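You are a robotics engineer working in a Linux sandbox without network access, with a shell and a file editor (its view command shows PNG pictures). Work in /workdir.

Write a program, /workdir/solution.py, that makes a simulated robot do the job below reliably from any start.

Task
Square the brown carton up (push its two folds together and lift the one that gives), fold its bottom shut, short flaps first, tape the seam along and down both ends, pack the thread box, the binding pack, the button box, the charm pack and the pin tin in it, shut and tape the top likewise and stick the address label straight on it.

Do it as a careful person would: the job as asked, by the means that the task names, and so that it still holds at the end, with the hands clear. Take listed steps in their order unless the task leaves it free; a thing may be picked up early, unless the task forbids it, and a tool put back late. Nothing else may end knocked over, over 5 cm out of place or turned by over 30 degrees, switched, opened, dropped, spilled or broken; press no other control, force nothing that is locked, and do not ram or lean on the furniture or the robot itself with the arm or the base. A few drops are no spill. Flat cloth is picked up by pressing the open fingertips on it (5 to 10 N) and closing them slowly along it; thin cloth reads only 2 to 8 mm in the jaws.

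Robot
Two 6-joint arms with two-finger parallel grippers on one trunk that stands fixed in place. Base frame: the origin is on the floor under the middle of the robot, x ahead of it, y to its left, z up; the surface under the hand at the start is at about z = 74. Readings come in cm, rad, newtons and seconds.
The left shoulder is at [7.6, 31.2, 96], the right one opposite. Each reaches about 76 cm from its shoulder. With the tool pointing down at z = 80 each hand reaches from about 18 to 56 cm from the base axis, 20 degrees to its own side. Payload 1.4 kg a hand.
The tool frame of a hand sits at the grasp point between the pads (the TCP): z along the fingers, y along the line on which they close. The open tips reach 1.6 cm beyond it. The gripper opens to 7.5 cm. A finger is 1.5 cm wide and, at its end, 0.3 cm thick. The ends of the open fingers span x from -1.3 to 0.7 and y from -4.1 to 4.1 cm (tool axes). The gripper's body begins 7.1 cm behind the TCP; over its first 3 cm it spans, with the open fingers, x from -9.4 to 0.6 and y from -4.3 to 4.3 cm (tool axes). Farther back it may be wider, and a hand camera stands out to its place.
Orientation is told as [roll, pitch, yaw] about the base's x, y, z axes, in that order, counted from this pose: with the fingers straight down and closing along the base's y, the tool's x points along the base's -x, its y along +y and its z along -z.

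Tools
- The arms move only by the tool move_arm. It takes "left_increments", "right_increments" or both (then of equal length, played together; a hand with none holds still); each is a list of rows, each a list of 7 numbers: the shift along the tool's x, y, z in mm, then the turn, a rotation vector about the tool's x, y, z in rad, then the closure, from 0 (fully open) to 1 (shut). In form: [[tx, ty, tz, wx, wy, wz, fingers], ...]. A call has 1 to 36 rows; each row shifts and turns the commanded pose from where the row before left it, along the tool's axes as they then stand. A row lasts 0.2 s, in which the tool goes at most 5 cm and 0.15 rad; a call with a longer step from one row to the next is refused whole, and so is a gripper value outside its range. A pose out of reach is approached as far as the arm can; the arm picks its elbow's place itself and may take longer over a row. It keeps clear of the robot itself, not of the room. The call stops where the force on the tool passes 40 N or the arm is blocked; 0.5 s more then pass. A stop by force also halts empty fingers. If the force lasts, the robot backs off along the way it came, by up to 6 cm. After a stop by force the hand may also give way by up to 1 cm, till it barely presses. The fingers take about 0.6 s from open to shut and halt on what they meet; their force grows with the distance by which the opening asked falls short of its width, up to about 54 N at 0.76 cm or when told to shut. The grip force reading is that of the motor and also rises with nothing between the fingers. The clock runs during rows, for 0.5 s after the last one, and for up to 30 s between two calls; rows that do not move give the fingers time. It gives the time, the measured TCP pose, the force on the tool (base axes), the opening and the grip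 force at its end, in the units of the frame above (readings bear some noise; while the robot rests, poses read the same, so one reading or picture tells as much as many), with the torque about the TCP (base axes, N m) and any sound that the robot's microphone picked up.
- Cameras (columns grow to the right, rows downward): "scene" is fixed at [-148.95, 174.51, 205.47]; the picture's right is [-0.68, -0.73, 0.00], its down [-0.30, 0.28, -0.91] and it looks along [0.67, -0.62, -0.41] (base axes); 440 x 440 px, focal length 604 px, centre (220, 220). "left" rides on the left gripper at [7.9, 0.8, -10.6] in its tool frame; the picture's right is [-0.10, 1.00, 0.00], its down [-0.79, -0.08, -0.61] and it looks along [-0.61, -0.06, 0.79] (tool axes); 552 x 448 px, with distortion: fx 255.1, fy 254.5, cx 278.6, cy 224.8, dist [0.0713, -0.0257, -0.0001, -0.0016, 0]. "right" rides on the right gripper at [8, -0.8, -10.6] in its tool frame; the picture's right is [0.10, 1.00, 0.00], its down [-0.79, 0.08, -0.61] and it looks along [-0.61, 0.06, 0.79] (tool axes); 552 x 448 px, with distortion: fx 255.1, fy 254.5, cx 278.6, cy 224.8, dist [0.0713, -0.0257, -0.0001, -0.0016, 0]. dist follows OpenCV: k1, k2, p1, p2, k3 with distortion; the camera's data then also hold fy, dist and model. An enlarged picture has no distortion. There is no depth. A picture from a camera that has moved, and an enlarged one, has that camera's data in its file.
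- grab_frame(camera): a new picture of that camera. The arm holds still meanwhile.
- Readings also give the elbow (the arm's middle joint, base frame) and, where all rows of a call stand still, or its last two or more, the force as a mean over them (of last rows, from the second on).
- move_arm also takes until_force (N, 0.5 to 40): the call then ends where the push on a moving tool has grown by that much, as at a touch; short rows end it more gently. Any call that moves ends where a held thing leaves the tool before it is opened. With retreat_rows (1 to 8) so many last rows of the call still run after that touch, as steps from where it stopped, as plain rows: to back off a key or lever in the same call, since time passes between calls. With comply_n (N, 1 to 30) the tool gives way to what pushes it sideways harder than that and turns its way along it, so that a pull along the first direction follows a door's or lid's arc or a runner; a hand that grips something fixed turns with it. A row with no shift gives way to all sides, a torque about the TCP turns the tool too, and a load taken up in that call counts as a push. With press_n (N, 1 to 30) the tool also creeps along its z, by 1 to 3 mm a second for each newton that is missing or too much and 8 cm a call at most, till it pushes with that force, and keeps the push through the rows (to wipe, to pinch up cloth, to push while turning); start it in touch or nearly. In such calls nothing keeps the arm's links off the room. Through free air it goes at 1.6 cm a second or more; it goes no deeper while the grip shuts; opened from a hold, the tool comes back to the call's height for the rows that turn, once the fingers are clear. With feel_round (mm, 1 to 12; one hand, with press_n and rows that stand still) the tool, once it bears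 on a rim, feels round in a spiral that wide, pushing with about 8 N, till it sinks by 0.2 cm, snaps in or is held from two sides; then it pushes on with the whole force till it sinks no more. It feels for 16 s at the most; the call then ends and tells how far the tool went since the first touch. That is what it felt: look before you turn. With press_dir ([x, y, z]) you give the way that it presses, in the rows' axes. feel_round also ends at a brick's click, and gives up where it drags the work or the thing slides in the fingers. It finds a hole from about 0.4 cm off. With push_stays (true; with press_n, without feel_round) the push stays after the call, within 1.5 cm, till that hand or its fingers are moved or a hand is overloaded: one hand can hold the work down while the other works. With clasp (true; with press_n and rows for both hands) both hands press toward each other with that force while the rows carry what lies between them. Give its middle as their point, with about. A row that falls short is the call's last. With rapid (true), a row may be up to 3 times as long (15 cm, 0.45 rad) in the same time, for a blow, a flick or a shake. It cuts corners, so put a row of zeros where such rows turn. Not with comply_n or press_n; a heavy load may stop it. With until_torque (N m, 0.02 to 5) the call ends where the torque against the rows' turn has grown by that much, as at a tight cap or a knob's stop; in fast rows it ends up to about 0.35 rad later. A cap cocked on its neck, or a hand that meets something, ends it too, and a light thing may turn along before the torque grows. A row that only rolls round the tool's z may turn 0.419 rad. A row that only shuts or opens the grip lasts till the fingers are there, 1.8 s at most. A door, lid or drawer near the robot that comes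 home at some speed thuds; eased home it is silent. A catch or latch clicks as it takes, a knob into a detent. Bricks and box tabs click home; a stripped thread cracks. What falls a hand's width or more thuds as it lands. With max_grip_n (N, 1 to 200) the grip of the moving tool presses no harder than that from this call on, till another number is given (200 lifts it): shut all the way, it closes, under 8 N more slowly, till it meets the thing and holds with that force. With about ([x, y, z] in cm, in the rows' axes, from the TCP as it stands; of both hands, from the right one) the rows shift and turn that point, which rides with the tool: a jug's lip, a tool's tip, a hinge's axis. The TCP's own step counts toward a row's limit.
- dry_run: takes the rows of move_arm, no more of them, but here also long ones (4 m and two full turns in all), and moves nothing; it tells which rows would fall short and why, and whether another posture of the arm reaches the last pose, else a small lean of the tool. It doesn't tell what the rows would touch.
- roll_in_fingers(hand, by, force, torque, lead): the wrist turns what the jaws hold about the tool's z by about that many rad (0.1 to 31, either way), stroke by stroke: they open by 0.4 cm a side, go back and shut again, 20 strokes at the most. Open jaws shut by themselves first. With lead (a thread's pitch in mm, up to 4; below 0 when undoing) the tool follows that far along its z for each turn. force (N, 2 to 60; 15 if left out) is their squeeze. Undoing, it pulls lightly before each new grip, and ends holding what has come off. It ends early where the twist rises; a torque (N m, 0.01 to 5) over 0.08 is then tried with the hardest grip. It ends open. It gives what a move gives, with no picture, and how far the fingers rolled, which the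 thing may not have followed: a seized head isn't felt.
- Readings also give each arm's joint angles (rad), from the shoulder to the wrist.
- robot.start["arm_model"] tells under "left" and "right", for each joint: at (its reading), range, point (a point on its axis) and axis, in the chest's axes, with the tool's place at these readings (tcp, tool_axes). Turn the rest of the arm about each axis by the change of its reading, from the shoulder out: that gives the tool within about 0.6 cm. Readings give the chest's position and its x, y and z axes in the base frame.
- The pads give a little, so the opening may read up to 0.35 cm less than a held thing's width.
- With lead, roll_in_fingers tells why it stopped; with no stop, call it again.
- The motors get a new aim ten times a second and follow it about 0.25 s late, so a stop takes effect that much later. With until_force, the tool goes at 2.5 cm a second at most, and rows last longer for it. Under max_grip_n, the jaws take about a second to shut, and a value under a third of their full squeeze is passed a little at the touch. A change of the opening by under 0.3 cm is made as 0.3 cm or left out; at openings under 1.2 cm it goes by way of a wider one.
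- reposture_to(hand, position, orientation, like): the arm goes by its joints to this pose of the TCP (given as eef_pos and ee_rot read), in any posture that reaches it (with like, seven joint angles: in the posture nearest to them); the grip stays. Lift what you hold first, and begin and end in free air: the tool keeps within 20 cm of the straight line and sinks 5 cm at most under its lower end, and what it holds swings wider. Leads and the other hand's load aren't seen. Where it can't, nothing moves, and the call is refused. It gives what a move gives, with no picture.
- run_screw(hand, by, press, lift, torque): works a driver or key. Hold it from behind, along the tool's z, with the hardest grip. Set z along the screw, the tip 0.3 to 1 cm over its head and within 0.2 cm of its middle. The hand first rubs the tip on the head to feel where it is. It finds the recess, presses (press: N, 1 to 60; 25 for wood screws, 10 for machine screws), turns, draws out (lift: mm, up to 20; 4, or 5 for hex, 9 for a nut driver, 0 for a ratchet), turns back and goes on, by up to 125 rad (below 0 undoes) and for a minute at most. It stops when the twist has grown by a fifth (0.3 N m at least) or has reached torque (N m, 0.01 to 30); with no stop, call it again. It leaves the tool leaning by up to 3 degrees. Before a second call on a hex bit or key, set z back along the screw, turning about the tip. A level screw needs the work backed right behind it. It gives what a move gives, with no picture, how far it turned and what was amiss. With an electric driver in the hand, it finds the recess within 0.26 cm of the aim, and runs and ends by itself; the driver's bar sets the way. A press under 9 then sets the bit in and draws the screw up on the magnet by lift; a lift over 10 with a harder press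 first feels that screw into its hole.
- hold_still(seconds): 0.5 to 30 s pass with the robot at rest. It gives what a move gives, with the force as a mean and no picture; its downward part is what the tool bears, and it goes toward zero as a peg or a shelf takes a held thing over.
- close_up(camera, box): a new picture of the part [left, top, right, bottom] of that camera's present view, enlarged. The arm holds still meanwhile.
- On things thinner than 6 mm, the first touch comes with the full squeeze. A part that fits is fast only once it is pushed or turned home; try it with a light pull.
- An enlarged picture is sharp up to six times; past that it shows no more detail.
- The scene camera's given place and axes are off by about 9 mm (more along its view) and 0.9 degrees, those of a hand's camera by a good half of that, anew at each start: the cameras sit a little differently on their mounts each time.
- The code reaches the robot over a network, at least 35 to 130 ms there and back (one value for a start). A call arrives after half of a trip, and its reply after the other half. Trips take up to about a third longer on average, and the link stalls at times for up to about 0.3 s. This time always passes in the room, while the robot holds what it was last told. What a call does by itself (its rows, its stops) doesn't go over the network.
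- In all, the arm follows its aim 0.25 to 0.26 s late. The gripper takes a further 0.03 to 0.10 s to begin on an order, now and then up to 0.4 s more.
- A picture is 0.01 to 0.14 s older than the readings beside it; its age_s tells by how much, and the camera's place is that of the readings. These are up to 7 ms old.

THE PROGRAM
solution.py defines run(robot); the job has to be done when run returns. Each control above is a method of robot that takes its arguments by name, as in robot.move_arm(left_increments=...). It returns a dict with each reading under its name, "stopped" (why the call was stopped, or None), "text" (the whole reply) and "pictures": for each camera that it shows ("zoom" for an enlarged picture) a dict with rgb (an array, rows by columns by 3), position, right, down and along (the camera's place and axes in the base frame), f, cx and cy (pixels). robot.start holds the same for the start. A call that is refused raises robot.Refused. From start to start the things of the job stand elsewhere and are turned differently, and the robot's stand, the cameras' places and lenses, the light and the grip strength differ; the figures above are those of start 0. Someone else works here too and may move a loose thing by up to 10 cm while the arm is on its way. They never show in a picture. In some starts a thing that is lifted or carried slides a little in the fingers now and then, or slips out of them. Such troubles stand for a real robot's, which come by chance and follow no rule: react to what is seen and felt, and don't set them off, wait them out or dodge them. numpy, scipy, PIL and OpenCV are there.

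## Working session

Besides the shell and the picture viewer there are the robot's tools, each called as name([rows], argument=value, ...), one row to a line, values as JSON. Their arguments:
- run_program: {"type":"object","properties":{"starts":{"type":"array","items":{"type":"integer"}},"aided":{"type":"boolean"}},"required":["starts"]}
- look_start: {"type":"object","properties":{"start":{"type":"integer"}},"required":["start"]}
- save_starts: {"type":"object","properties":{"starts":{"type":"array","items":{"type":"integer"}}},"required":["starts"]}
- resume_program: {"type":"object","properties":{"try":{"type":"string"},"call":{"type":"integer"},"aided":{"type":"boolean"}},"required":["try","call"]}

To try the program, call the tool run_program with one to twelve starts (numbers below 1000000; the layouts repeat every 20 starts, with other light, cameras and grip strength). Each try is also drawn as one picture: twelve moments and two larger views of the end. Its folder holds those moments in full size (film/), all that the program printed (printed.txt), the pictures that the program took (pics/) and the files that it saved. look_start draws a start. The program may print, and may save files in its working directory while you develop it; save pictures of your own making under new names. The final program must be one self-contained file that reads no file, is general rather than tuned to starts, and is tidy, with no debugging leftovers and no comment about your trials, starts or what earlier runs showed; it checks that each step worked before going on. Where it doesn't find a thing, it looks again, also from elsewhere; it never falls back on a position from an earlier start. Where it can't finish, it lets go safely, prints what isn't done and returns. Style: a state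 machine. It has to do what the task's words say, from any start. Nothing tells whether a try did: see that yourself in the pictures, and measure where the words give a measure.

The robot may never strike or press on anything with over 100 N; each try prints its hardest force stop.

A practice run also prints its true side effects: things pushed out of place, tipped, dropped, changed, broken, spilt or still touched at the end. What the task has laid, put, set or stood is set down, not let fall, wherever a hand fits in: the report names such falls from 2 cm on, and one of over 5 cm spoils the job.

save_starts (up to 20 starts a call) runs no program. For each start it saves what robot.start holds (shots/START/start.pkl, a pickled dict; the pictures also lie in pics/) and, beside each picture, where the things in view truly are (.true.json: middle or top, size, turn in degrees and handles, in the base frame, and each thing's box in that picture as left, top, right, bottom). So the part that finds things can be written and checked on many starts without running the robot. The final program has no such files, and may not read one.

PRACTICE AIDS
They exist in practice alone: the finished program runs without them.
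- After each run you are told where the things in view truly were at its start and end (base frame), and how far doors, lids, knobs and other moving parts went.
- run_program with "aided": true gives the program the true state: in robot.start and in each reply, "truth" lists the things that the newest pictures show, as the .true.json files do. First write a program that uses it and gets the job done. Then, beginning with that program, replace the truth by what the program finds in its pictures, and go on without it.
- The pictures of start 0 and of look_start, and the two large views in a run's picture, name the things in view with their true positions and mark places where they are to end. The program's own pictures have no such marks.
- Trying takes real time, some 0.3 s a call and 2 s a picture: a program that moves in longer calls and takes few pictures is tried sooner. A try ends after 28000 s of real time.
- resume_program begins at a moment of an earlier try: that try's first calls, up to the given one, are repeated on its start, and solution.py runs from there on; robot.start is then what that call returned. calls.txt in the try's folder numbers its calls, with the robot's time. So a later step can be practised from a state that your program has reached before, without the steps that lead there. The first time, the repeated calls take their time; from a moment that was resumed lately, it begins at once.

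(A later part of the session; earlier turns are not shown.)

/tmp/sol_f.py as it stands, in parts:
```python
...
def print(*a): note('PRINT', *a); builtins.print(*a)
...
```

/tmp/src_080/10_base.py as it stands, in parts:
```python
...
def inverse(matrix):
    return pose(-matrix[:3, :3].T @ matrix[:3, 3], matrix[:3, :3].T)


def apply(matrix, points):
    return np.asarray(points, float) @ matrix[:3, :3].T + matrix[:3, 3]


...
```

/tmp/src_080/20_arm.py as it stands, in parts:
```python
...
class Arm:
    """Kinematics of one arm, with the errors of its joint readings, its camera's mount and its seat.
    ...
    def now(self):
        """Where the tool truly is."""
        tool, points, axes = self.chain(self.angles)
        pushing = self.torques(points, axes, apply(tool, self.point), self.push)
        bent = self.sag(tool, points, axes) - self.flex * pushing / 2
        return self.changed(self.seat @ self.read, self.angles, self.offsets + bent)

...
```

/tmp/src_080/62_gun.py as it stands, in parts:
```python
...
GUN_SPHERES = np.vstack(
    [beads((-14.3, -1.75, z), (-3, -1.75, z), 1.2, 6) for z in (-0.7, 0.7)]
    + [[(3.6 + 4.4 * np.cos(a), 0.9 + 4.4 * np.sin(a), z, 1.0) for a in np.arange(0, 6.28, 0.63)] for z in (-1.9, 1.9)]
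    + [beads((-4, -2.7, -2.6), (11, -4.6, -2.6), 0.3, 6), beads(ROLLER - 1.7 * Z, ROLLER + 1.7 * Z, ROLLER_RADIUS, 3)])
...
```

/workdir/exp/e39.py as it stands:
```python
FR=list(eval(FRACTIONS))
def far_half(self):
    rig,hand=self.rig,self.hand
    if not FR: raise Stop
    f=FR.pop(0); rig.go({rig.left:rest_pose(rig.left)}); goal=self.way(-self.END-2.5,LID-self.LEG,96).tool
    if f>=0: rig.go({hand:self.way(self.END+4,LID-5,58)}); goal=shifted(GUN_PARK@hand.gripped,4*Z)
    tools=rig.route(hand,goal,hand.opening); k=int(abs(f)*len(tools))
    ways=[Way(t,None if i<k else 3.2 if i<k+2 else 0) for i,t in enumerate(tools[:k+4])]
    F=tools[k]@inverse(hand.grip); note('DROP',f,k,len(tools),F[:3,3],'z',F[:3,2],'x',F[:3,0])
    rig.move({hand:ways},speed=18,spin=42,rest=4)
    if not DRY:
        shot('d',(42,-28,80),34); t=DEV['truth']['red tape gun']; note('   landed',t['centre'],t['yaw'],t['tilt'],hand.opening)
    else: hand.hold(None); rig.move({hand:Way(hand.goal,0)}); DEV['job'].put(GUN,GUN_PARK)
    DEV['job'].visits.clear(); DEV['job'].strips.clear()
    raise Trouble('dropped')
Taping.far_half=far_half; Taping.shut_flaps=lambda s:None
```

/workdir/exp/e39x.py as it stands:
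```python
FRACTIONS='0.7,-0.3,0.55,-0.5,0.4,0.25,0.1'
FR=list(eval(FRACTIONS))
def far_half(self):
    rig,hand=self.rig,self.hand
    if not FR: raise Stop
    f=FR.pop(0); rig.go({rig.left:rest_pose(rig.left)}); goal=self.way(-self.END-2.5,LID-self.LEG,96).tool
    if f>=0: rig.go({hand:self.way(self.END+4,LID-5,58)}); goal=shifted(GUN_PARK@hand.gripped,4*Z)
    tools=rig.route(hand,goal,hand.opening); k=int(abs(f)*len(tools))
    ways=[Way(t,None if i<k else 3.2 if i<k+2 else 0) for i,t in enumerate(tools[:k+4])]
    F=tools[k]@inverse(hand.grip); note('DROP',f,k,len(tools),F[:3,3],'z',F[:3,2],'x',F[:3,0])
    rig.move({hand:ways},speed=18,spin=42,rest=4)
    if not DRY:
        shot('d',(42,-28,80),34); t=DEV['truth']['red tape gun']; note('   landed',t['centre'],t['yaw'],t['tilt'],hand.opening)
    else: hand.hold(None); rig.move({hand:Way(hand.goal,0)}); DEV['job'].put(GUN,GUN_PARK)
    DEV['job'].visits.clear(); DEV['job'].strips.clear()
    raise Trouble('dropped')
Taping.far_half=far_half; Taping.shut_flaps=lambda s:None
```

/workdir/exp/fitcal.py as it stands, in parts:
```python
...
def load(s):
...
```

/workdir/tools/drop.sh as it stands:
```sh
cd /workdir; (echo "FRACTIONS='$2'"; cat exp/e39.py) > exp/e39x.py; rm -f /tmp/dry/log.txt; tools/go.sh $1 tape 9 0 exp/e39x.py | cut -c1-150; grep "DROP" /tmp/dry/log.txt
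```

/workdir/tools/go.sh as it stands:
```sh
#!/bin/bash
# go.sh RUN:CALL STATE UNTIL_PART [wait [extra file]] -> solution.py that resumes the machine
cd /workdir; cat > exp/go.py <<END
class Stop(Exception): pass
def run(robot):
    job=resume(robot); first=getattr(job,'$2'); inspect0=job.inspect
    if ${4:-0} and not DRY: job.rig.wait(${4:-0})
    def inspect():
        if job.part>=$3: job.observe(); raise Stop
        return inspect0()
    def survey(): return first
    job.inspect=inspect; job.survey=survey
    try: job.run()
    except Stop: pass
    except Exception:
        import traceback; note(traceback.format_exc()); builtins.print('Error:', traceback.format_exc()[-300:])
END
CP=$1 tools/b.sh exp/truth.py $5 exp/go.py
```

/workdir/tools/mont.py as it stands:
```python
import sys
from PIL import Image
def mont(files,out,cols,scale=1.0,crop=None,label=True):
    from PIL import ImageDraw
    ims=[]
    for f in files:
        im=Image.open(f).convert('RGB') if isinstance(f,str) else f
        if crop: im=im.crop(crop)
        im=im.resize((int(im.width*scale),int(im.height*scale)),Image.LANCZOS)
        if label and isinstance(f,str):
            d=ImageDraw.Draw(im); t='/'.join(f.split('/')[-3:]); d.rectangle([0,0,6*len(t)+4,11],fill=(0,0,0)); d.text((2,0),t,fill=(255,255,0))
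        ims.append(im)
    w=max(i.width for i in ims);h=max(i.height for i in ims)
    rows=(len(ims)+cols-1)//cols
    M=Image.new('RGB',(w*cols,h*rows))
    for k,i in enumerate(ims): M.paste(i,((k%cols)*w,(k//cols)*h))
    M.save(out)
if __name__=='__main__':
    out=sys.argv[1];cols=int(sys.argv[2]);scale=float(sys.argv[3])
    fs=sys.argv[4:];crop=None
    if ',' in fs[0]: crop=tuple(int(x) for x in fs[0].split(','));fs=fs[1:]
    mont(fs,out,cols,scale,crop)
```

```bash
cd /workdir && tools/drop.sh 077_start46:250 "0.7,-0.3,0.55,-0.5,0.4,0.25,0.1"
```

```text
Trouble in tape: dropped.
Trouble in tape: dropped.
Trouble in tape: dropped.
Trouble in tape: dropped.
dry ok, t=383
260 DROP 0.70 37 54 (45.6 -32.79 104.8) z (-0.64 0.2 0.74) x (-0.39 0.75 -0.54)
280 DROP -0.30 7 24 (53.69 -44.01 93.65) z (-0.74 -0.11 0.66) x (-0.32 0.92 -0.21)
300 DROP 0.55 28 52 (47.22 -22.56 106.7) z (-0.84 -0.04 0.55) x (-0.52 0.35 -0.78)
318 DROP -0.50 11 23 (57.2 -38.33 99.94) z (-0.83 -0.44 0.35) x (-0.56 0.56 -0.61)
338 DROP 0.40 21 54 (38.03 -11.9 110.2) z (-0.77 -0.43 0.48) x (-0.3 -0.42 -0.86)
358 DROP 0.25 13 53 (35.54 -7.19 112.7) z (-0.71 -0.68 0.15) x (0.08 -0.3 -0.95)
378 DROP 0.10 5 51 (25.95 -2.88 109.3) z (-0.52 -0.86 0) x (0.45 -0.27 -0.85)
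```

resume_program(try="077_start46", call=250, aided=true)

```text
start 46: the program ran to its end; ended at 750 s after 177 calls; force stops 0; side effects: none; picture: runs/083_start46/film.png
truly, at the start (base frame, cm): brown carton middle [40.9, -4.7, 74.2], turned -93.0 degrees; thread box middle [56.0, 25.0, 76.1], turned -90.0 degrees; brown carton inside top [36.4, -4.5, 82.3], turned -93.0 degrees; binding pack middle [47.0, 25.0, 75.6], turned -90.0 degrees; button box middle [38.0, 26.0, 75.9], turned -90.0 degrees; charm pack middle [53.0, 14.3, 75.8], turned -90.0 degrees; pin tin middle [41.0, 14.5, 75.7], turned -90.0 degrees; address label middle [59.5, -32.8, 81.5], turned -83.0 degrees; brown carton front bottom flap middle [31.8, -4.2, 74.2], turned to 0.0 degrees (shut 90.0, open 0.0); brown carton left bottom flap middle [32.4, -0.7, 74.8], turned to 0.0 degrees (shut 90.0, open 0.0); brown carton back bottom flap middle [30.9, -20.2, 75.1], turned to 0.0 degrees (shut 90.0, open 0.0); brown carton right bottom flap middle [31.1, -23.7, 74.5], turned to -0.0 degrees (shut 90.0, open 0.0); brown carton left wall middle [41.1, -1.2, 74.8], turned to 2.0 degrees (shut 90.0, open 0.0); brown carton back wall middle [40.0, -20.7, 75.1], turned to 178.0 degrees (shut 90.0, open 0.0); brown carton right wall middle [39.9, -24.2, 74.5], turned to 2.0 degrees (shut 90.0, open 0.0); brown carton left top flap middle [49.8, -1.6, 74.8], turned to 0.0 degrees (shut 90.0, open 0.0)
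truly, at the end (base frame, cm): brown carton middle [40.9, -15.5, 87.1], turned -29.0 degrees; thread box middle [56.0, 25.0, 76.1], turned -90.0 degrees; brown carton inside top [44.8, -8.3, 91.6], turned -29.0 degrees; binding pack middle [47.0, 25.0, 75.6], turned -90.0 degrees; button box middle [38.0, 26.0, 75.9], turned -90.0 degrees; charm pack middle [53.0, 14.3, 75.8], turned -90.0 degrees; pin tin middle [41.0, 14.5, 75.7], turned -90.0 degrees; red tape gun middle [57.6, -36.9, 84.5], turned 105.0 degrees; brown carton front bottom flap middle [42.9, -11.9, 92.2], turned to 90.3 degrees (shut 90.0, open 0.0); brown carton front top flap middle [40.9, -15.5, 78.0], turned to 0.2 degrees (shut 90.0, open 0.0); order board middle [47.0, 20.5, 74.3], turned -90.0 degrees; label feeder middle [62.0, -32.5, 77.7], turned -83.0 degrees; brown carton right bottom flap middle [51.9, -12.0, 91.7], turned to 91.2 degrees (shut 90.0, open 0.0); brown carton right wall middle [55.4, -14.1, 87.1], turned to 87.6 degrees (shut 90.0, open 0.0); brown carton left bottom flap middle [38.4, -4.9, 91.8], turned to 90.7 degrees (shut 90.0, open 0.0)
truly, parts that move: brown carton front bottom flap turns from 90 (shut) to 0 (open) degrees: 0 at the start, -1.7 to 90.3 on the way, 90.3 at the end; brown carton left bottom flap turns from 90 (shut) to 0 (open) degrees: 0 at the start, 0 to 153.4 on the way, 90.7 at the end; brown carton back bottom flap turns from 90 (shut) to 0 (open) degrees: 0 at the start, -4.4 to 90.3 on the way, 90.3 at the end; brown carton right bottom flap turns from 90 (shut) to 0 (open) degrees: -0 at the start, -0 to 152.1 on the way, 91.2 at the end; brown carton left wall turns from 90 (shut) to 0 (open) degrees: 2 at the start, 2 to 96.1 on the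 way, 87.6 at the end; brown carton back wall turns from 90 (shut) to 0 (open) degrees: 178 at the start, 45 to 178 on the way, 92.4 at the end; brown carton right wall turns from 90 (shut) to 0 (open) degrees: 2 at the start, 2 to 135 on the way, 87.6 at the end; brown carton left top flap turns from 90 (shut) to 0 (open) degrees: 0 at the start, 0 to 0 on the way, 0 at the end
Trouble in tape: dropped.
Trouble in tape: the tape gun is nowhere to be seen.
Trouble in tape: the tape gun is nowhere to be seen.
Trouble in tape: the tape gun is nowhere to be seen.
Trouble in tape: the tape gun is nowhere to be seen.
Trouble in tape: the tape gun is nowhere to be seen.
Trouble in tape: the tape gun is nowhere to be seen.
Trouble in return_gun: the tape gun is nowhere to be seen.
Not done: shut and tape its bottom; pack it; shut and tape its top; stick the label on; put the gun back.
```

```bash
cd /workdir && grep -E "DROP|landed" runs/083_start46/log.txt | cut -c1-170; ls runs/083_start46/s; python3 tools/mont.py v/a.png 1 1 runs/083_start46/s/*_d.png
```

```text
262 DROP 0.70 36 52 (49.4 -35.06 102.6) z (-0.57 0.26 0.78) x (-0.25 0.85 -0.46)
265    landed (57.6 -36.9 84.5) 105.00 1 0.00
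265_d.png
```

View /workdir/v/a.png

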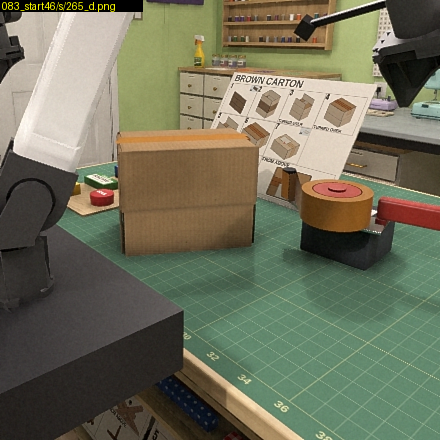

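```bash
cd /workdir && for r in 073_start37 077_start42; do grep -B3 -A3 "STOPPED" runs/$r/log.txt | cut -c1-420; done; grep -l "STOPPED" runs/0[67]*/log.txt runs/080*/log.txt | wc -l; grep -h "STOPPED" runs/06[3-9]*/log.txt runs/07*/log.txt runs/080*/log.txt | cut -c1-120 | sed 's/^[0-9]* *//' | sort | uniq -c
```

```text
220    ! heard: snap
220 cut 52
222 whole True
225    STOPPED stopped in row 11 (right hand): the held thing left the tool; the commanded pose is now the measured one | right joints allow a turn about the tool's z of: [0.873, -3.316] / heard: thud / stopped in row 11 (right hand): the held thing left the tool; the commanded pose is now the measured one
225    ! heard: thud
225    ! stopped in row 11 (right hand): the held thing left the tool; the commanded pose is now the measured one
225 PRINT Trouble in tape: an arm was stopped: stopped in row 11 (right hand): the held thing left the tool; the commanded pose is now the measured one.
236    ! heard: snap
236 cut 52
238 whole True
241    STOPPED stopped in row 19 (right hand): the held thing left the tool; the commanded pose is now the measured one | right joints allow a turn about the tool's z of: [0.524, -3.665] / stopped in row 19 (right hand): the held thing left the tool; the commanded pose is now the measured one
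241    ! stopped in row 19 (right hand): the held thing left the tool; the commanded pose is now the measured one
241 PRINT Trouble in tape: an arm was stopped: stopped in row 19 (right hand): the held thing left the tool; the commanded pose is now the measured one.
241 STATE 1 5 recover 1
7
      1 STOPPED stopped in row 11 (right hand): the held thing left the tool; the commanded pose is now the measured one 
      1 STOPPED stopped in row 15 (left hand): the arm was blocked; the commanded pose is now the measured one | left joi
      1 STOPPED stopped in row 19 (right hand): the held thing left the tool; the commanded pose is now the measured one 
      2 STOPPED stopped in row 4 (left hand): the held thing left the tool; the commanded pose is now the measured one | 
      3 STOPPED stopped in row 6 (right hand): the held thing left the tool; the commanded pose is now the measured one |
      1 STOPPED stopped in row 6 (right hand): the held thing left the tool; the commanded pose is now the measured one | 
```

```bash
cd /workdir && sed -n '221,228p' runs/073_start37/calls.txt | cut -c1-260; echo; sed -n '238,244p' runs/077_start42/calls.txt | cut -c1-260; ls runs/073_start37 runs/073_start37/cp | head -40 | tr '\n' ' '; sed -n 70,200p exp/dev.py
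```

```text
221 406.9 s move_arm
222 409.7 s move_arm
223 414.8 s move_arm
224 423.9 s move_arm
225 427.1 s move_arm
226 428.4 s move_arm
227 429.8 s move_arm
228 431.1 s move_arm

238 425.7 s move_arm
239 431.0 s move_arm
240 440.0 s move_arm
241 444.7 s move_arm
242 445.9 s move_arm
243 447.9 s move_arm
244 449.1 s move_arm
runs/073_start37: calls.txt cp film film.png k log.txt pics printed.txt solution.py  runs/073_start37/cp: 108.pkl 113.pkl 146.pkl 152.pkl 225.pkl 236.pkl 240.pkl 250.pkl 258.pkl 262.pkl 27.pkl 272.pkl 280.pkl 284.pkl 294.pkl 302.pkl 306.pkl 316.pkl 324.pkl 328.pkl 338.pkl 346.pkl 354.pkl 39.pkl 44.pkl 56.pkl 62.pkl 72.pkl def tell(c): return '%s %s sh %.0f fl %s un %s' % ('lying' if c.lying else 'stands', fmt(c.place), c.shear, fmt(c.flaps.round()), fmt(c.under.round()))
def true_flat(t, guess, turns=1, offset=0):
    a = t['yaw'] + offset
    if guess is not None: a = heading(guess) + wrap(a - heading(guess), 360 / turns)
    return flat_pose(*t['centre'], a)
_travel = Rig.travel
def travel_dev(self, arm, way, speed):
    t0 = time.process_time(); ok = _travel(self, arm, way, speed); dt = time.process_time() - t0
    if not ok:
        def parts(tool):
            tool = arm.eased(tool, way.point); S = body(arm, tool, arm.opening)
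            if S is None: return 'unreachable'
            o = self.other(arm); B = body(o, o.eased(o.goal, o.point), o.opening)
            D = {k: round(float(distance_to_blocks(S, b)), 1) for k, b in {**self.things, 'room': FURNITURE}.items()}
            return {k: d for k, d in D.items() if d < 3}, B is not None and round(float(distance_between(S, B)), 1)
        note('   no way', arm.name, '%.1fs' % dt, 'from', parts(arm.goal), 'to', parts(way.tool))
    return ok
Rig.travel = travel_dev
def checkpoint(job):
    rig = job.rig; st = dict(arms=[{**a.__dict__, 'holding': a.holding and a.holding.name} for a in rig.arms], things={k: [tuple(b) for b in v] for k, v in rig.things.items()}, mat=rig.calibration.mat, scene=DEV['scene'] | {'rgb': np.zeros((440, 440, 3), np.uint8)}, n=rig.robot.n, truth=DEV['truth'], off=DEV.get('off'),
        job={k: (v.__dict__ if isinstance(v, Carton) else [GOODS.index(g) for g in v] if k == 'goods' else v) for k, v in job.__dict__.items() if k not in ('rig', 'surveyed', 'inspect', 'survey')})
    os.makedirs('cp', exist_ok=True); data = pickle.dumps(st); assert b'__main__' not in data; open('cp/%d.pkl' % rig.robot.n, 'wb').write(data)
def resume(robot):
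    import base64, zlib
    st = pickle.loads(zlib.decompress(base64.b64decode(STATE))); rig = Rig.__new__(Rig); rig.robot = Spy(robot); rig.robot.n = st['n']; DEV.update(truth=st['truth'], off=st['off'], rig=rig, scene=st['scene'])
    rig.left, rig.right = rig.arms = Arm.__new__(Arm), Arm.__new__(Arm)
    for a, d in zip(rig.arms, st['arms']): a.__dict__.update(d); a.holding = {t.name: t for t in (GUN, LABEL, *GOODS)}.get(a.holding); a.gripped = d.get('gripped', a.grip)
    rig.calibration = Calibration(rig.arms); rig.calibration.mat = st['mat']; rig.calibration.settled = True; rig.things = {k: [Block(*b) for b in v] for k, v in st['things'].items()}; rig.random = np.random.default_rng(0)
    if DRY: robot.cmd = {a.name: a.command for a in rig.arms}; robot.op = {a.name: a.opening for a in rig.arms}
    job = Job.__new__(Job); job.stowed = False; job.strips = []; job.patch_before = 0; job.__dict__.update(st['job']); job.rig = rig; DEV['job'] = job; job.goods = [GOODS[i] for i in job.goods]
    for k, v in st['job'].items():
        if isinstance(v, dict) and 'lying' in v: c = Carton.__new__(Carton); c.__dict__.update(v); setattr(job, k, c)
    return job
def wrap_state(name):
    f = getattr(Job, name)
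    def state(self):
        if name != 'survey': checkpoint(self)
        return f(self)
    state.__name__ = name; setattr(Job, name, state)
for _n in STATES: wrap_state(_n)
_settle = Calibration.settle
def settle(self, views):
    keep('survey', views, arms=[a.__dict__ for a in self.arms], mat=self.mat); ok = _settle(self, views)
    note('settle', ok, ''.join('-' if v.grid is None else 'x' if np.abs(self.miss(v) / self.NOISE).max() > 4 else 'o' for v in views)); return ok
Calibration.settle = settle
_run = run
def run(robot):
    try: _run(robot)
    except Exception:
        import traceback; note(traceback.format_exc()); builtins.print('Error:', traceback.format_exc()[-300:])
```

```bash
cd /workdir && python3 - <<'E'
exec(open('tools/lib.py').read())
for f in ('runs/073_start37/cp/225.pkl','runs/077_start42/cp/241.pkl'):
    st=pickle.load(open(f,'rb')); a=Arm.__new__(Arm); a.__dict__.update(st['arms'][1]); F=a.now()@inverse(a.grip)
    print(f, 'tool',a.now()[:3,3],'gun',F[:3,3],'z',F[:3,2], 'lowest', apply(F,GUN_SPHERES[:,:3])[:,2].min()-1)
E
grep -h -B2 "row 4 (left hand): the held\|row 6 (right hand): the held" runs/06[3-9]*/log.txt runs/07*/log.txt | cut -c1-130
```

```text
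runs/073_start37/cp/225.pkl tool [ 38.94 -50.06  94.11] gun [ 38.33 -44.78  94.72] z [-0.05  0.01  1.  ] lowest 91.26634975775177
runs/077_start42/cp/241.pkl tool [ 37.02 -57.71  83.1 ] gun [ 39.16 -52.89  83.95] z [-0.05 -0.01  1.  ] lowest 80.2758138096519
426    find tape gun (38.57 -55.16 39.99) 146 0.77 0.73 -0.33  err (0.01 0.23 0 -0.01)
430 gun 2.17
431    STOPPED stopped in row 6 (right hand): the held thing left the tool; the commanded pose is now the measured one | right joi
431    ! stopped in row 6 (right hand): the held thing left the tool; the commanded pose is now the measured one
431 PRINT Trouble in tape: an arm was stopped: stopped in row 6 (right hand): the held thing left the tool; the commanded pose is 
--
550    find tape gun (38.26 -54.86 39.9) 146 0.85 0.91 -0.18  err (0.11 -0.01 0 -0.1)
554 gun 2.18
555    STOPPED stopped in row 6 (right hand): the held thing left the tool; the commanded pose is now the measured one | right joi
555    ! stopped in row 6 (right hand): the held thing left the tool; the commanded pose is now the measured one
555 PRINT Trouble in return_gun: an arm was stopped: stopped in row 6 (right hand): the held thing left the tool; the commanded po
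--
567    find tape gun (38.45 -56.21 41.29) 146 0.83 0.64 -0.16  err (0.1 0.13 0 0.29)
571 gun 2.18
572    STOPPED stopped in row 6 (right hand): the held thing left the tool; the commanded pose is now the measured one | right joi
572    ! stopped in row 6 (right hand): the held thing left the tool; the commanded pose is now the measured one
572 PRINT Trouble in return_gun: an arm was stopped: stopped in row 6 (right hand): the held thing left the tool; the commanded po
--
29    find tape gun (45.43 -46.92 0.23) 117 0.79 0.82 -0.31  err (0.19 0.03 0 0.23)
33 tape gun 2.18
34    STOPPED stopped in row 6 (right hand): the held thing left the tool; the commanded pose is now the measured one | right join
34    ! stopped in row 6 (right hand): the held thing left the tool; the commanded pose is now the measured one
34 PRINT Trouble in park_gun: an arm was stopped: stopped in row 6 (right hand): the held thing left the tool; the commanded pose 
--
312    find button box (37.31 25.66 90.6) 30 0.81 0.35 0.30 NONE err None true (38 26 75.9) -90.00 tilt 0
317 binding pack 4.36
318    STOPPED stopped in row 4 (left hand): the held thing left the tool; the commanded pose is now the measured one | left joint
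318    ! stopped in row 4 (left hand): the held thing left the tool; the commanded pose is now the measured one
318 an arm was stopped: stopped in row 4 (left hand): the held thing left the tool; the commanded pose is now the measured one
--
592 STATE 2 1 pack 1
600 pin tin 5.27
601    STOPPED stopped in row 4 (left hand): the held thing left the tool; the commanded pose is now the measured one | left joint
601    ! stopped in row 4 (left hand): the held thing left the tool; the commanded pose is now the measured one
601 PRINT Trouble in pack: an arm was stopped: stopped in row 4 (left hand): the held thing left the tool; the commanded pose is n
```

```bash
cd /workdir; cat src/10_base.py src/20_arm.py src/25_space.py src/50_carton.py
```

```text
"""Squares up a flat carton, tapes its bottom, packs it, tapes its top and labels it.

Lengths are in cm, forces in N, angles in degrees where a name says so and else in rad.
Poses are 4 x 4 matrices in the base frame.
"""
import re
from collections import Counter, namedtuple
from dataclasses import dataclass
from functools import cached_property, lru_cache
from itertools import product

import cv2
import numpy as np
from scipy import ndimage
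from scipy.optimize import least_squares
from scipy.spatial.distance import cdist
from scipy.spatial.transform import Rotation

TABLE = 74.0                       # height of the mat
SQUARE = 2.54                      # side of a square of the mat's grid
X, Y, Z = np.eye(3)
DOWN = np.diag([-1.0, 1.0, -1.0])  # tool axes with the fingers straight down
JAW = 7.5                          # widest opening
TIP = 1.6                          # how far the fingertips reach beyond the TCP
FINGERTIP = np.array([-0.3, 0.0, TIP])
PAD = np.array([-0.3, 0.0, 0.8])   # about which a thing turns if it slides in the fingers


class Trouble(Exception):
    """A step did not come out as it should."""


# ---------------------------------------------------------------- geometry

def unit(v):
    v = np.asarray(v, float)
    return v / np.linalg.norm(v, axis=-1, keepdims=True)


def turn(vector):
    """Rotation matrix of a rotation vector."""
    return cv2.Rodrigues(np.asarray(vector, float))[0]


def turn_vector(matrix):
    return Rotation.from_matrix(matrix).as_rotvec()


def about(axis, degrees):
    return turn(np.asarray(axis, float) * np.radians(degrees))


def pose(position=(0, 0, 0), axes=np.eye(3)):
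    matrix = np.eye(4)
    matrix[:3, :3] = axes
    matrix[:3, 3] = position
    return matrix


def inverse(matrix):
    return pose(-matrix[:3, :3].T @ matrix[:3, 3], matrix[:3, :3].T)


def apply(matrix, points):
    return np.asarray(points, float) @ matrix[:3, :3].T + matrix[:3, 3]


def shifted(matrix, offset):
    return pose(matrix[:3, 3] + offset, matrix[:3, :3])


def mix(a, b, share):
    return np.asarray(a, float) * (1 - share) + np.asarray(b, float) * share


def between(a, b, share, point=(0, 0, 0)):
    """The pose that lies a share of the way from a to b, if one of its points goes straight."""
    rotation = a[:3, :3] @ turn(share * turn_vector(a[:3, :3].T @ b[:3, :3]))
    return tool_at(mix(apply(a, point), apply(b, point), share), rotation, point)


def gap(a, b):
    """Distance and angle between two poses."""
    return (np.linalg.norm(a[:3, 3] - b[:3, 3]),
            np.linalg.norm(turn_vector(a[:3, :3].T @ b[:3, :3])))


def flat_pose(x, y, z, yaw):
    return pose((x, y, z), about(Z, yaw))


def heading(matrix):
    """Direction of a pose's x axis in degrees."""
    return np.degrees(np.arctan2(matrix[1, 0], matrix[0, 0]))


def wrap(value, period=360.0):
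    return (value + period / 2) % period - period / 2


def hand_axes(yaw=0.0, pitch=0.0, roll=0.0):
    """Fingers down, leant to the left by roll and forward by pitch, then turned by yaw."""
    return about(Z, yaw) @ about(Y, -pitch) @ about(X, roll) @ DOWN


def tool_at(point, axes, tool_point=(0, 0, 0)):
    """The tool pose that brings a point of the tool to a point of the room."""
    return pose(np.asarray(point, float) - axes @ np.asarray(tool_point, float), axes)


def nearest_rotation(matrix):
    u, _, vt = np.linalg.svd(matrix)
    return u @ vt


# ---------------------------------------------------------------- one arm

JOINTS = [0, 1, 3, 4, 5, 6]                                 # the readings that are real joints
STIFFNESS = np.array([80.0, 80.0, 80.0, 10.0, 10.0, 10.0])  # of the motors, N m / rad
FLEX = np.radians([0.0, 0.05, 0.1, 0.35, 0.5, 0.0])         # bending that no reading shows, per N m
GRIP_FLEX = np.radians([0.0, 0.0, 0.0, 0.0, 0.0, 1.5])      # and that of the fingers under a load
LINK_MASS = np.array([0.3, 1.3, 0.9, 0.4, 0.4, 0.65])
UPPER_ARM, FOREARM, FOREARM_KINK, WRIST = 26.4, 25.22, 0.2402, 7.39
LEAST_BEND = 0.25                                           # keeps the elbow short of straight
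WRIST_TO_TCP = np.array([4.4, 0.0, 16.66])
SEAT_LEAN = np.radians([0.0, -1.0, 0.0])                    # of an arm's seat on the stand


class Arm:
    """Kinematics of one arm, with the errors of its joint readings, its camera's mount and its seat.

    read and command are in the robot's own coordinates; all other poses are true ones.
    """

    def __init__(self, name, start):
        model = start["arm_model"][name]
        chest = np.array(start["chest position"], float)
        self.name = name
        self.side = 1 if name == "left" else -1
        self.home_angles = np.array(model["at"])[JOINTS]
        self.limits = np.array(model["range"])[JOINTS]
        self.limits[2, 0] = FOREARM_KINK + LEAST_BEND
        self.points = np.array(model["point"])[JOINTS] + chest
        self.axes = unit(np.array(model["axis"])[JOINTS])
        self.home = pose(np.array(model["tcp"]) + chest, nearest_rotation(np.array(model["tool_axes"]).T))
        self.base = np.array([*self.points[0, :2], self.points[1, 2]])
        self.adjust(np.zeros(18))
        self.mat_colour = None
        self.hold(None)
        self.push, self.point = np.zeros(3), FINGERTIP
        self.take(start)
        self.command, self.sure = self.read, True
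        self.goal = self.now()
        self.closure = float(np.clip(1 - self.opening / JAW, 0, 1))

    def adjust(self, errors):
        self.errors, self.offsets, self.mount = errors, errors[:6], errors[6:12]
        self.seat = tool_at(self.base + errors[15:], turn(SEAT_LEAN + errors[12:15]), self.base)

    def hold(self, thing, grip=np.eye(4), cargo=np.zeros((0, 4)), load=None):
        """Notes what the hand carries and the tool's pose in its frame; spheres that cover it, and its weight
        and centre, are given in the tool's frame."""
        self.holding, self.gripped, self.grip, self.cargo, self.load = thing, grip, grip, cargo, load
        self.flex = FLEX + (GRIP_FLEX if load else 0)

    def allow_for_slide(self, grip):
        """Notes that the tool has come to another pose in the held thing's frame than it was gripped with."""
        change = inverse(grip) @ self.grip
        self.grip, self.cargo = grip, carried(change, self.cargo)
        self.load = self.load and (self.load[0], apply(change, self.load[1]))

    def has_lost(self):
        return self.holding is not None and self.opening < self.holding.width - 0.7

    def take(self, reply):
        name = self.name
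        self.angles = np.array(reply[name + "_joint angles"])[JOINTS]
        axes = Rotation.from_euler("xyz", reply[name + "_ee_rot"]).as_matrix() @ DOWN
        self.read = pose(reply[name + "_eef_pos"], axes)
        self.opening = reply[name + "_opening"]
        self.force = np.array(reply.get(name + "_mean force", reply[name + "_wrist_force"]))

    def chain(self, angles):
        """Tool pose, and a point and the direction of each joint's axis."""
        moved = self.seat
        points, axes = [], []
        for point, axis, change in zip(self.points, self.axes, angles - self.home_angles):
            points.append(apply(moved, point))
            axes.append(moved[:3, :3] @ axis)
            rotation = turn(axis * change)
            moved = moved @ pose(point - rotation @ point, rotation)
        return moved @ self.home, np.array(points), np.array(axes)

    def solve(self, tool):
        """Joint angles for a tool pose, and their least distance from a limit (below 0: out of reach)."""
        tool = inverse(self.seat) @ tool
        wrist = apply(tool, -WRIST_TO_TCP) - self.base
        azimuth = np.arctan2(wrist[1], wrist[0])
        axes = turn(-azimuth * Z) @ tool[:3, :3]
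        lean = np.arcsin(np.clip(axes[1, 2], -1, 1))
        dip = wrap(np.arctan2(axes[0, 2], axes[2, 2]) - 2.4, 2 * np.pi) + 2.4
        out = np.hypot(wrist[0], wrist[1]) - 2.0 - WRIST * np.sin(dip)
        up = wrist[2] - WRIST * np.cos(dip)
        cosine = (out ** 2 + up ** 2 - UPPER_ARM ** 2 - FOREARM ** 2) / (2 * UPPER_ARM * FOREARM)
        bend = np.arccos(np.clip(cosine, -1, np.cos(LEAST_BEND)))
        shoulder = np.arctan2(out, up) - np.arctan2(FOREARM * np.sin(bend), UPPER_ARM + FOREARM * np.cos(bend))
        elbow = bend + FOREARM_KINK
        rest = (turn((dip - np.pi) * Y) @ turn(lean * X) @ DOWN).T @ axes
        angles = np.array([-self.side * azimuth, shoulder, elbow, dip - shoulder - elbow,
                           np.pi / 2 + self.side * lean, -self.side * np.arctan2(rest[1, 0], rest[0, 0])])
        angles[2] -= max(cosine - np.cos(LEAST_BEND), 0) / np.sin(LEAST_BEND)
        read = angles - self.offsets
        return angles, min(np.min(read - self.limits[:, 0]), np.min(self.limits[:, 1] - read))

    def within(self, angles, margin):
        """The nearest true joint angles whose readings keep a margin from their limits."""
        return np.clip(angles - self.offsets, *(self.limits + (margin, -margin)).T) + self.offsets

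    @staticmethod
    def torques(points, axes, at, force):
        return np.einsum("ij,ij->i", axes, np.cross(at - points, force)) / 100

    def load_torques(self, tool, points, axes):
        if self.load is None:
            return np.zeros(6)
        weight, centre = self.load
        return self.torques(points, axes, apply(tool, centre), -weight * Z)

    def sag(self, tool, points, axes):
        """How far each joint bends under the arm's own weight and its load."""
        centres = [points[0], points[1:3].mean(0), points[2:4].mean(0), points[4], points[5],
                   apply(tool, (-4, 0, -8))]
        total = self.load_torques(tool, points, axes)
        for link, (mass, centre) in enumerate(zip(LINK_MASS, centres)):
            total[:link + 1] += self.torques(points, axes, centre, -9.81 * mass * Z)[:link + 1]
        return self.flex * total

    def changed(self, tool, angles, change):
        """The tool pose after a small change of the joint angles."""
        return self.chain(angles + change)[0] @ inverse(self.chain(angles)[0]) @ tool

    def now(self):
        """Where the tool truly is."""
        tool, points, axes = self.chain(self.angles)
        pushing = self.torques(points, axes, apply(tool, self.point), self.push)
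        bent = self.sag(tool, points, axes) - self.flex * pushing / 2
        return self.changed(self.seat @ self.read, self.angles, self.offsets + bent)

    def effort(self, shift):
        """The further push that would shift the working point so."""
        tool, points, axes = self.chain(self.angles)
        levers = np.cross(axes, apply(tool, self.point) - points)
        give = levers.T @ (levers * (1 / STIFFNESS + self.flex)[:, None]) / 100
        return np.linalg.solve(give, shift)

    def miss(self):
        return apply(self.goal, self.point) - apply(self.now(), self.point)

    def eased(self, tool, point, margin=0.06):
        """A pose turned about one of its points as little as keeps the joints a margin from their limits."""
        at = apply(tool, point)
        for _ in range(8):
            angles = self.solve(tool)[0]
            excess = self.within(angles, margin) - angles
            bound = np.abs(excess) > 2e-3
            if not bound.any():
                break
            tried = [self.solve(tool_at(at, turn(0.005 * axis) @ tool[:3, :3], point))[0] for axis in (X, Y, Z)]
            step = np.linalg.lstsq((tried - angles).T[bound] / 0.005, excess[bound], rcond=0.02)[0]
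            tool = tool_at(at, turn(step / max(1, np.linalg.norm(step) / 0.1)) @ tool[:3, :3], point)
        return tool

    def aim(self, tool, force, point):
        """The command under which the tool rests at a pose while one of its points pushes with a force."""
        tool = self.eased(tool, point)
        angles, room = self.solve(tool)
        if room < 0:
            raise Trouble("the %s hand cannot reach %s" % (self.name, tool[:3, 3].round(1)))
        reached, points, axes = self.chain(angles)
        pushing = self.torques(points, axes, apply(reached, point), force)
        change = (pushing - self.load_torques(reached, points, axes)) / STIFFNESS
        change += self.flex * pushing - self.sag(reached, points, axes)
        change = self.within(angles + change, 0.015) - self.offsets - angles
        return inverse(self.seat) @ self.changed(tool, angles, change)



# ---------------------------------------------------------------- room to move

def beads(start, end, radius, count):
    """A row of spheres (x, y, z, radius)."""
    return np.c_[np.linspace(start, end, count), np.full(count, radius)]


def carried(matrix, spheres):
    return np.c_[apply(matrix, spheres[:, :3]), spheres[:, 3]]


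Block = namedtuple("Block", "frame half sides")


def block(frame, size, centre=(0, 0, 0), sides=4):
    """A box or, with many sides, a drum."""
    return Block(frame @ pose(centre), np.asarray(size, float) / 2, sides)


@lru_cache(maxsize=None)
def hand_spheres(side, opening):
    rows = [beads((-4.4, 0, -12), (-4.4, 0, -17), 3.1, 3), beads((-1, 0, -13), (6, 0.6 * side, -11), 0.6, 3),
            [(8.9, 0.8 * side, -11.6, 2.1)]]
    rows += [beads((-7.8, y, -8.0), (-1.0, y, -8.0), 1.6, 3) for y in (-2.7, 0, 2.7)]
    rows += [beads((x, y, -6.8), (x, y, -8.6), 0.4, 2) for x in (-9, 0.2) for y in (-3.9, 3.9)]
    for up, front, thickness in ((0.3, -1.2, 0.3), (1.6, -2, 0.55), (3.4, -3.5, 1), (5.2, -5.4, 1.6), (7, -9.4, 2.5)):
        for sign in (-1, 1):
            y = sign * (opening / 2 + thickness - 0.3)
            rows.append(beads((0.3, y, TIP - up), (front + 0.3, y, TIP - up), 0.3, 2 + int(-front / 2.5)))
    return np.vstack(rows)


def body(arm, tool, opening):
    """Spheres that cover an arm and what it carries, or None where it cannot take the pose."""
    angles, room = arm.solve(tool)
    if room < 0.02:
        return None
    outward, across, up = (arm.seat[:3, :3] @ turn(-arm.side * angles[0] * Z)).T
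    upper, fore, ahead = (outward * np.sin(dip) + up * np.cos(dip) for dip in np.cumsum(angles[1:4]))
    back = np.cross(ahead, across)
    base = apply(arm.seat, arm.base)
    elbow = base + 2 * outward + UPPER_ARM * upper
    knuckle = apply(tool, -WRIST_TO_TCP)
    wrist = knuckle - WRIST * ahead
    hand = np.vstack([hand_spheres(arm.side, round(opening, 1)), arm.cargo])
    return np.vstack([carried(tool, hand), beads(knuckle + 4 * back, knuckle + 6.5 * back, 3.2, 2),
                      beads(wrist, wrist + 4 * back + 3 * ahead, 3.4, 2), beads(wrist - 23 * fore, wrist, 3.8, 7),
                      beads(elbow - 1.5 * across, elbow + 1.5 * across, 4.4, 2),
                      beads(elbow, (elbow + base) / 2, 4.0, 4)])


def distance_to_blocks(spheres, blocks):
    frames, halves = np.array([b.frame for b in blocks]), np.array([b.half for b in blocks])
    beyond = np.abs((spheres[None, :, :3] - frames[:, None, :3, 3]) @ frames[:, :3, :3]) - halves[:, None]
    outside = np.linalg.norm(np.maximum(beyond, 0), axis=2) + np.minimum(beyond.max(2), 0)
    return (outside - spheres[:, 3]).min()


def distance_between(a, b):
    return (cdist(a[:, :3], b[:, :3]) - a[:, 3:] - b[:, 3]).min()


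FURNITURE = [block(np.eye(4), (80, 200, 20), (63, 0, TABLE - 10)),              # table
             block(np.eye(4), (34, 80, 20), (0, 0, 76)),                        # stand that bears the arms
             block(np.eye(4), (10, 10, 80), (0, 0, 130)),                       # mast
             block(pose((66, 0, TABLE), about(Y, 20)), (20, 44, 34), (10, 0, 17))]  # instruction board


# ---------------------------------------------------------------- the carton's shape

LENGTH, WIDTH, HEIGHT = 23.7, 16.7, 10.1   # outside of the walls
CARD, FLAP = 0.35, 8.0
SHORT_HINGE, LONG_HINGE = 4.7, 5.1         # above the middle of the walls
LID = LONG_HINGE + CARD                    # outer face of the shut flaps, with a little to spare
OUTWARD = np.array([X, -X, Y, -Y])         # the two short walls, then the two long ones
FLAT_SHEAR = 88.0
OPEN, FOLDED, SHUT = (0.0,) * 4, (88.0, 88.0, 50.0, 50.0), (90.0,) * 4   # degrees of the four flaps of one end


class Carton:
    """Place and shape of the carton.

    Its frame lies in the middle of the walls, with x along the long ones and z out of the end that is
    worked on. It lies on the long wall at +y, or stands with that end up. Shear is how far it is from
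    square; flaps and under tell how far the flaps of that end and of the other one are bent inward.
    """

    def __init__(self, place, lying, shear=0.0, flaps=OPEN, under=OPEN):
        self.place, self.lying, self.shear = np.array(place, float), lying, shear
        self.flaps, self.under = np.array(flaps, float), np.array(under, float)
        self.depth = LONG_HINGE + (FLAP if self.under[2] < 45 else CARD / 2)
        height = CARD + (WIDTH / 2 - CARD) * np.cos(np.radians(shear)) if lying else self.depth
        self.frame = flat_pose(*self.place[:2], TABLE + height, self.place[2])
        if lying:
            self.frame = self.frame @ pose(axes=about(X, -90))

    def but(self, **changes):
        now = dict(place=self.place, lying=self.lying, shear=self.shear, flaps=self.flaps, under=self.under)
        return Carton(**{**now, **changes})

    def blocks(self):
        """The four walls, the flaps that are worked on, and the other flaps."""
        slant = about(Z, -self.shear)
        walls, flaps, under = [], [], []
        for index, outward in enumerate(OUTWARD):
            short = index < 2
            normal = slant @ outward if short else outward
            middle = (outward * (LENGTH / 2 - CARD) if short else slant @ outward * (WIDTH / 2 - CARD))
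            middle = middle + normal * CARD / 2
            edge = np.array([-normal[1], normal[0], 0])
            span = (WIDTH if short else LENGTH) - 2 * CARD
            walls.append(block(self.frame @ pose(middle, np.array([edge, Z, normal]).T), (span, HEIGHT, CARD)))
            for up, degrees, plates in ((1, self.flaps[index], flaps), (-1, self.under[index], under)):
                cos, sin = np.cos(np.radians(degrees)), np.sin(np.radians(degrees))
                axes = np.array([up * edge, up * cos * Z - sin * normal, cos * normal + up * sin * Z]).T
                hinge = pose(middle + up * Z * (SHORT_HINGE if short else LONG_HINGE), axes)
                plates.append(block(self.frame @ hinge, (span - 0.3, FLAP, CARD), (0, FLAP / 2, 0)))
        return walls + flaps + under

    def holds(self, point):
        """Whether a point lies well within the walls, or a little above them."""
        return np.all(np.abs(apply(inverse(self.frame), point)) < (LENGTH / 2 - 1.5, WIDTH / 2 - 1.5, 9))

    def near(self, place, distance, degrees):
        return np.hypot(*(self.place - place)[:2]) < distance and abs(self.place[2] - place[2]) < degrees
```

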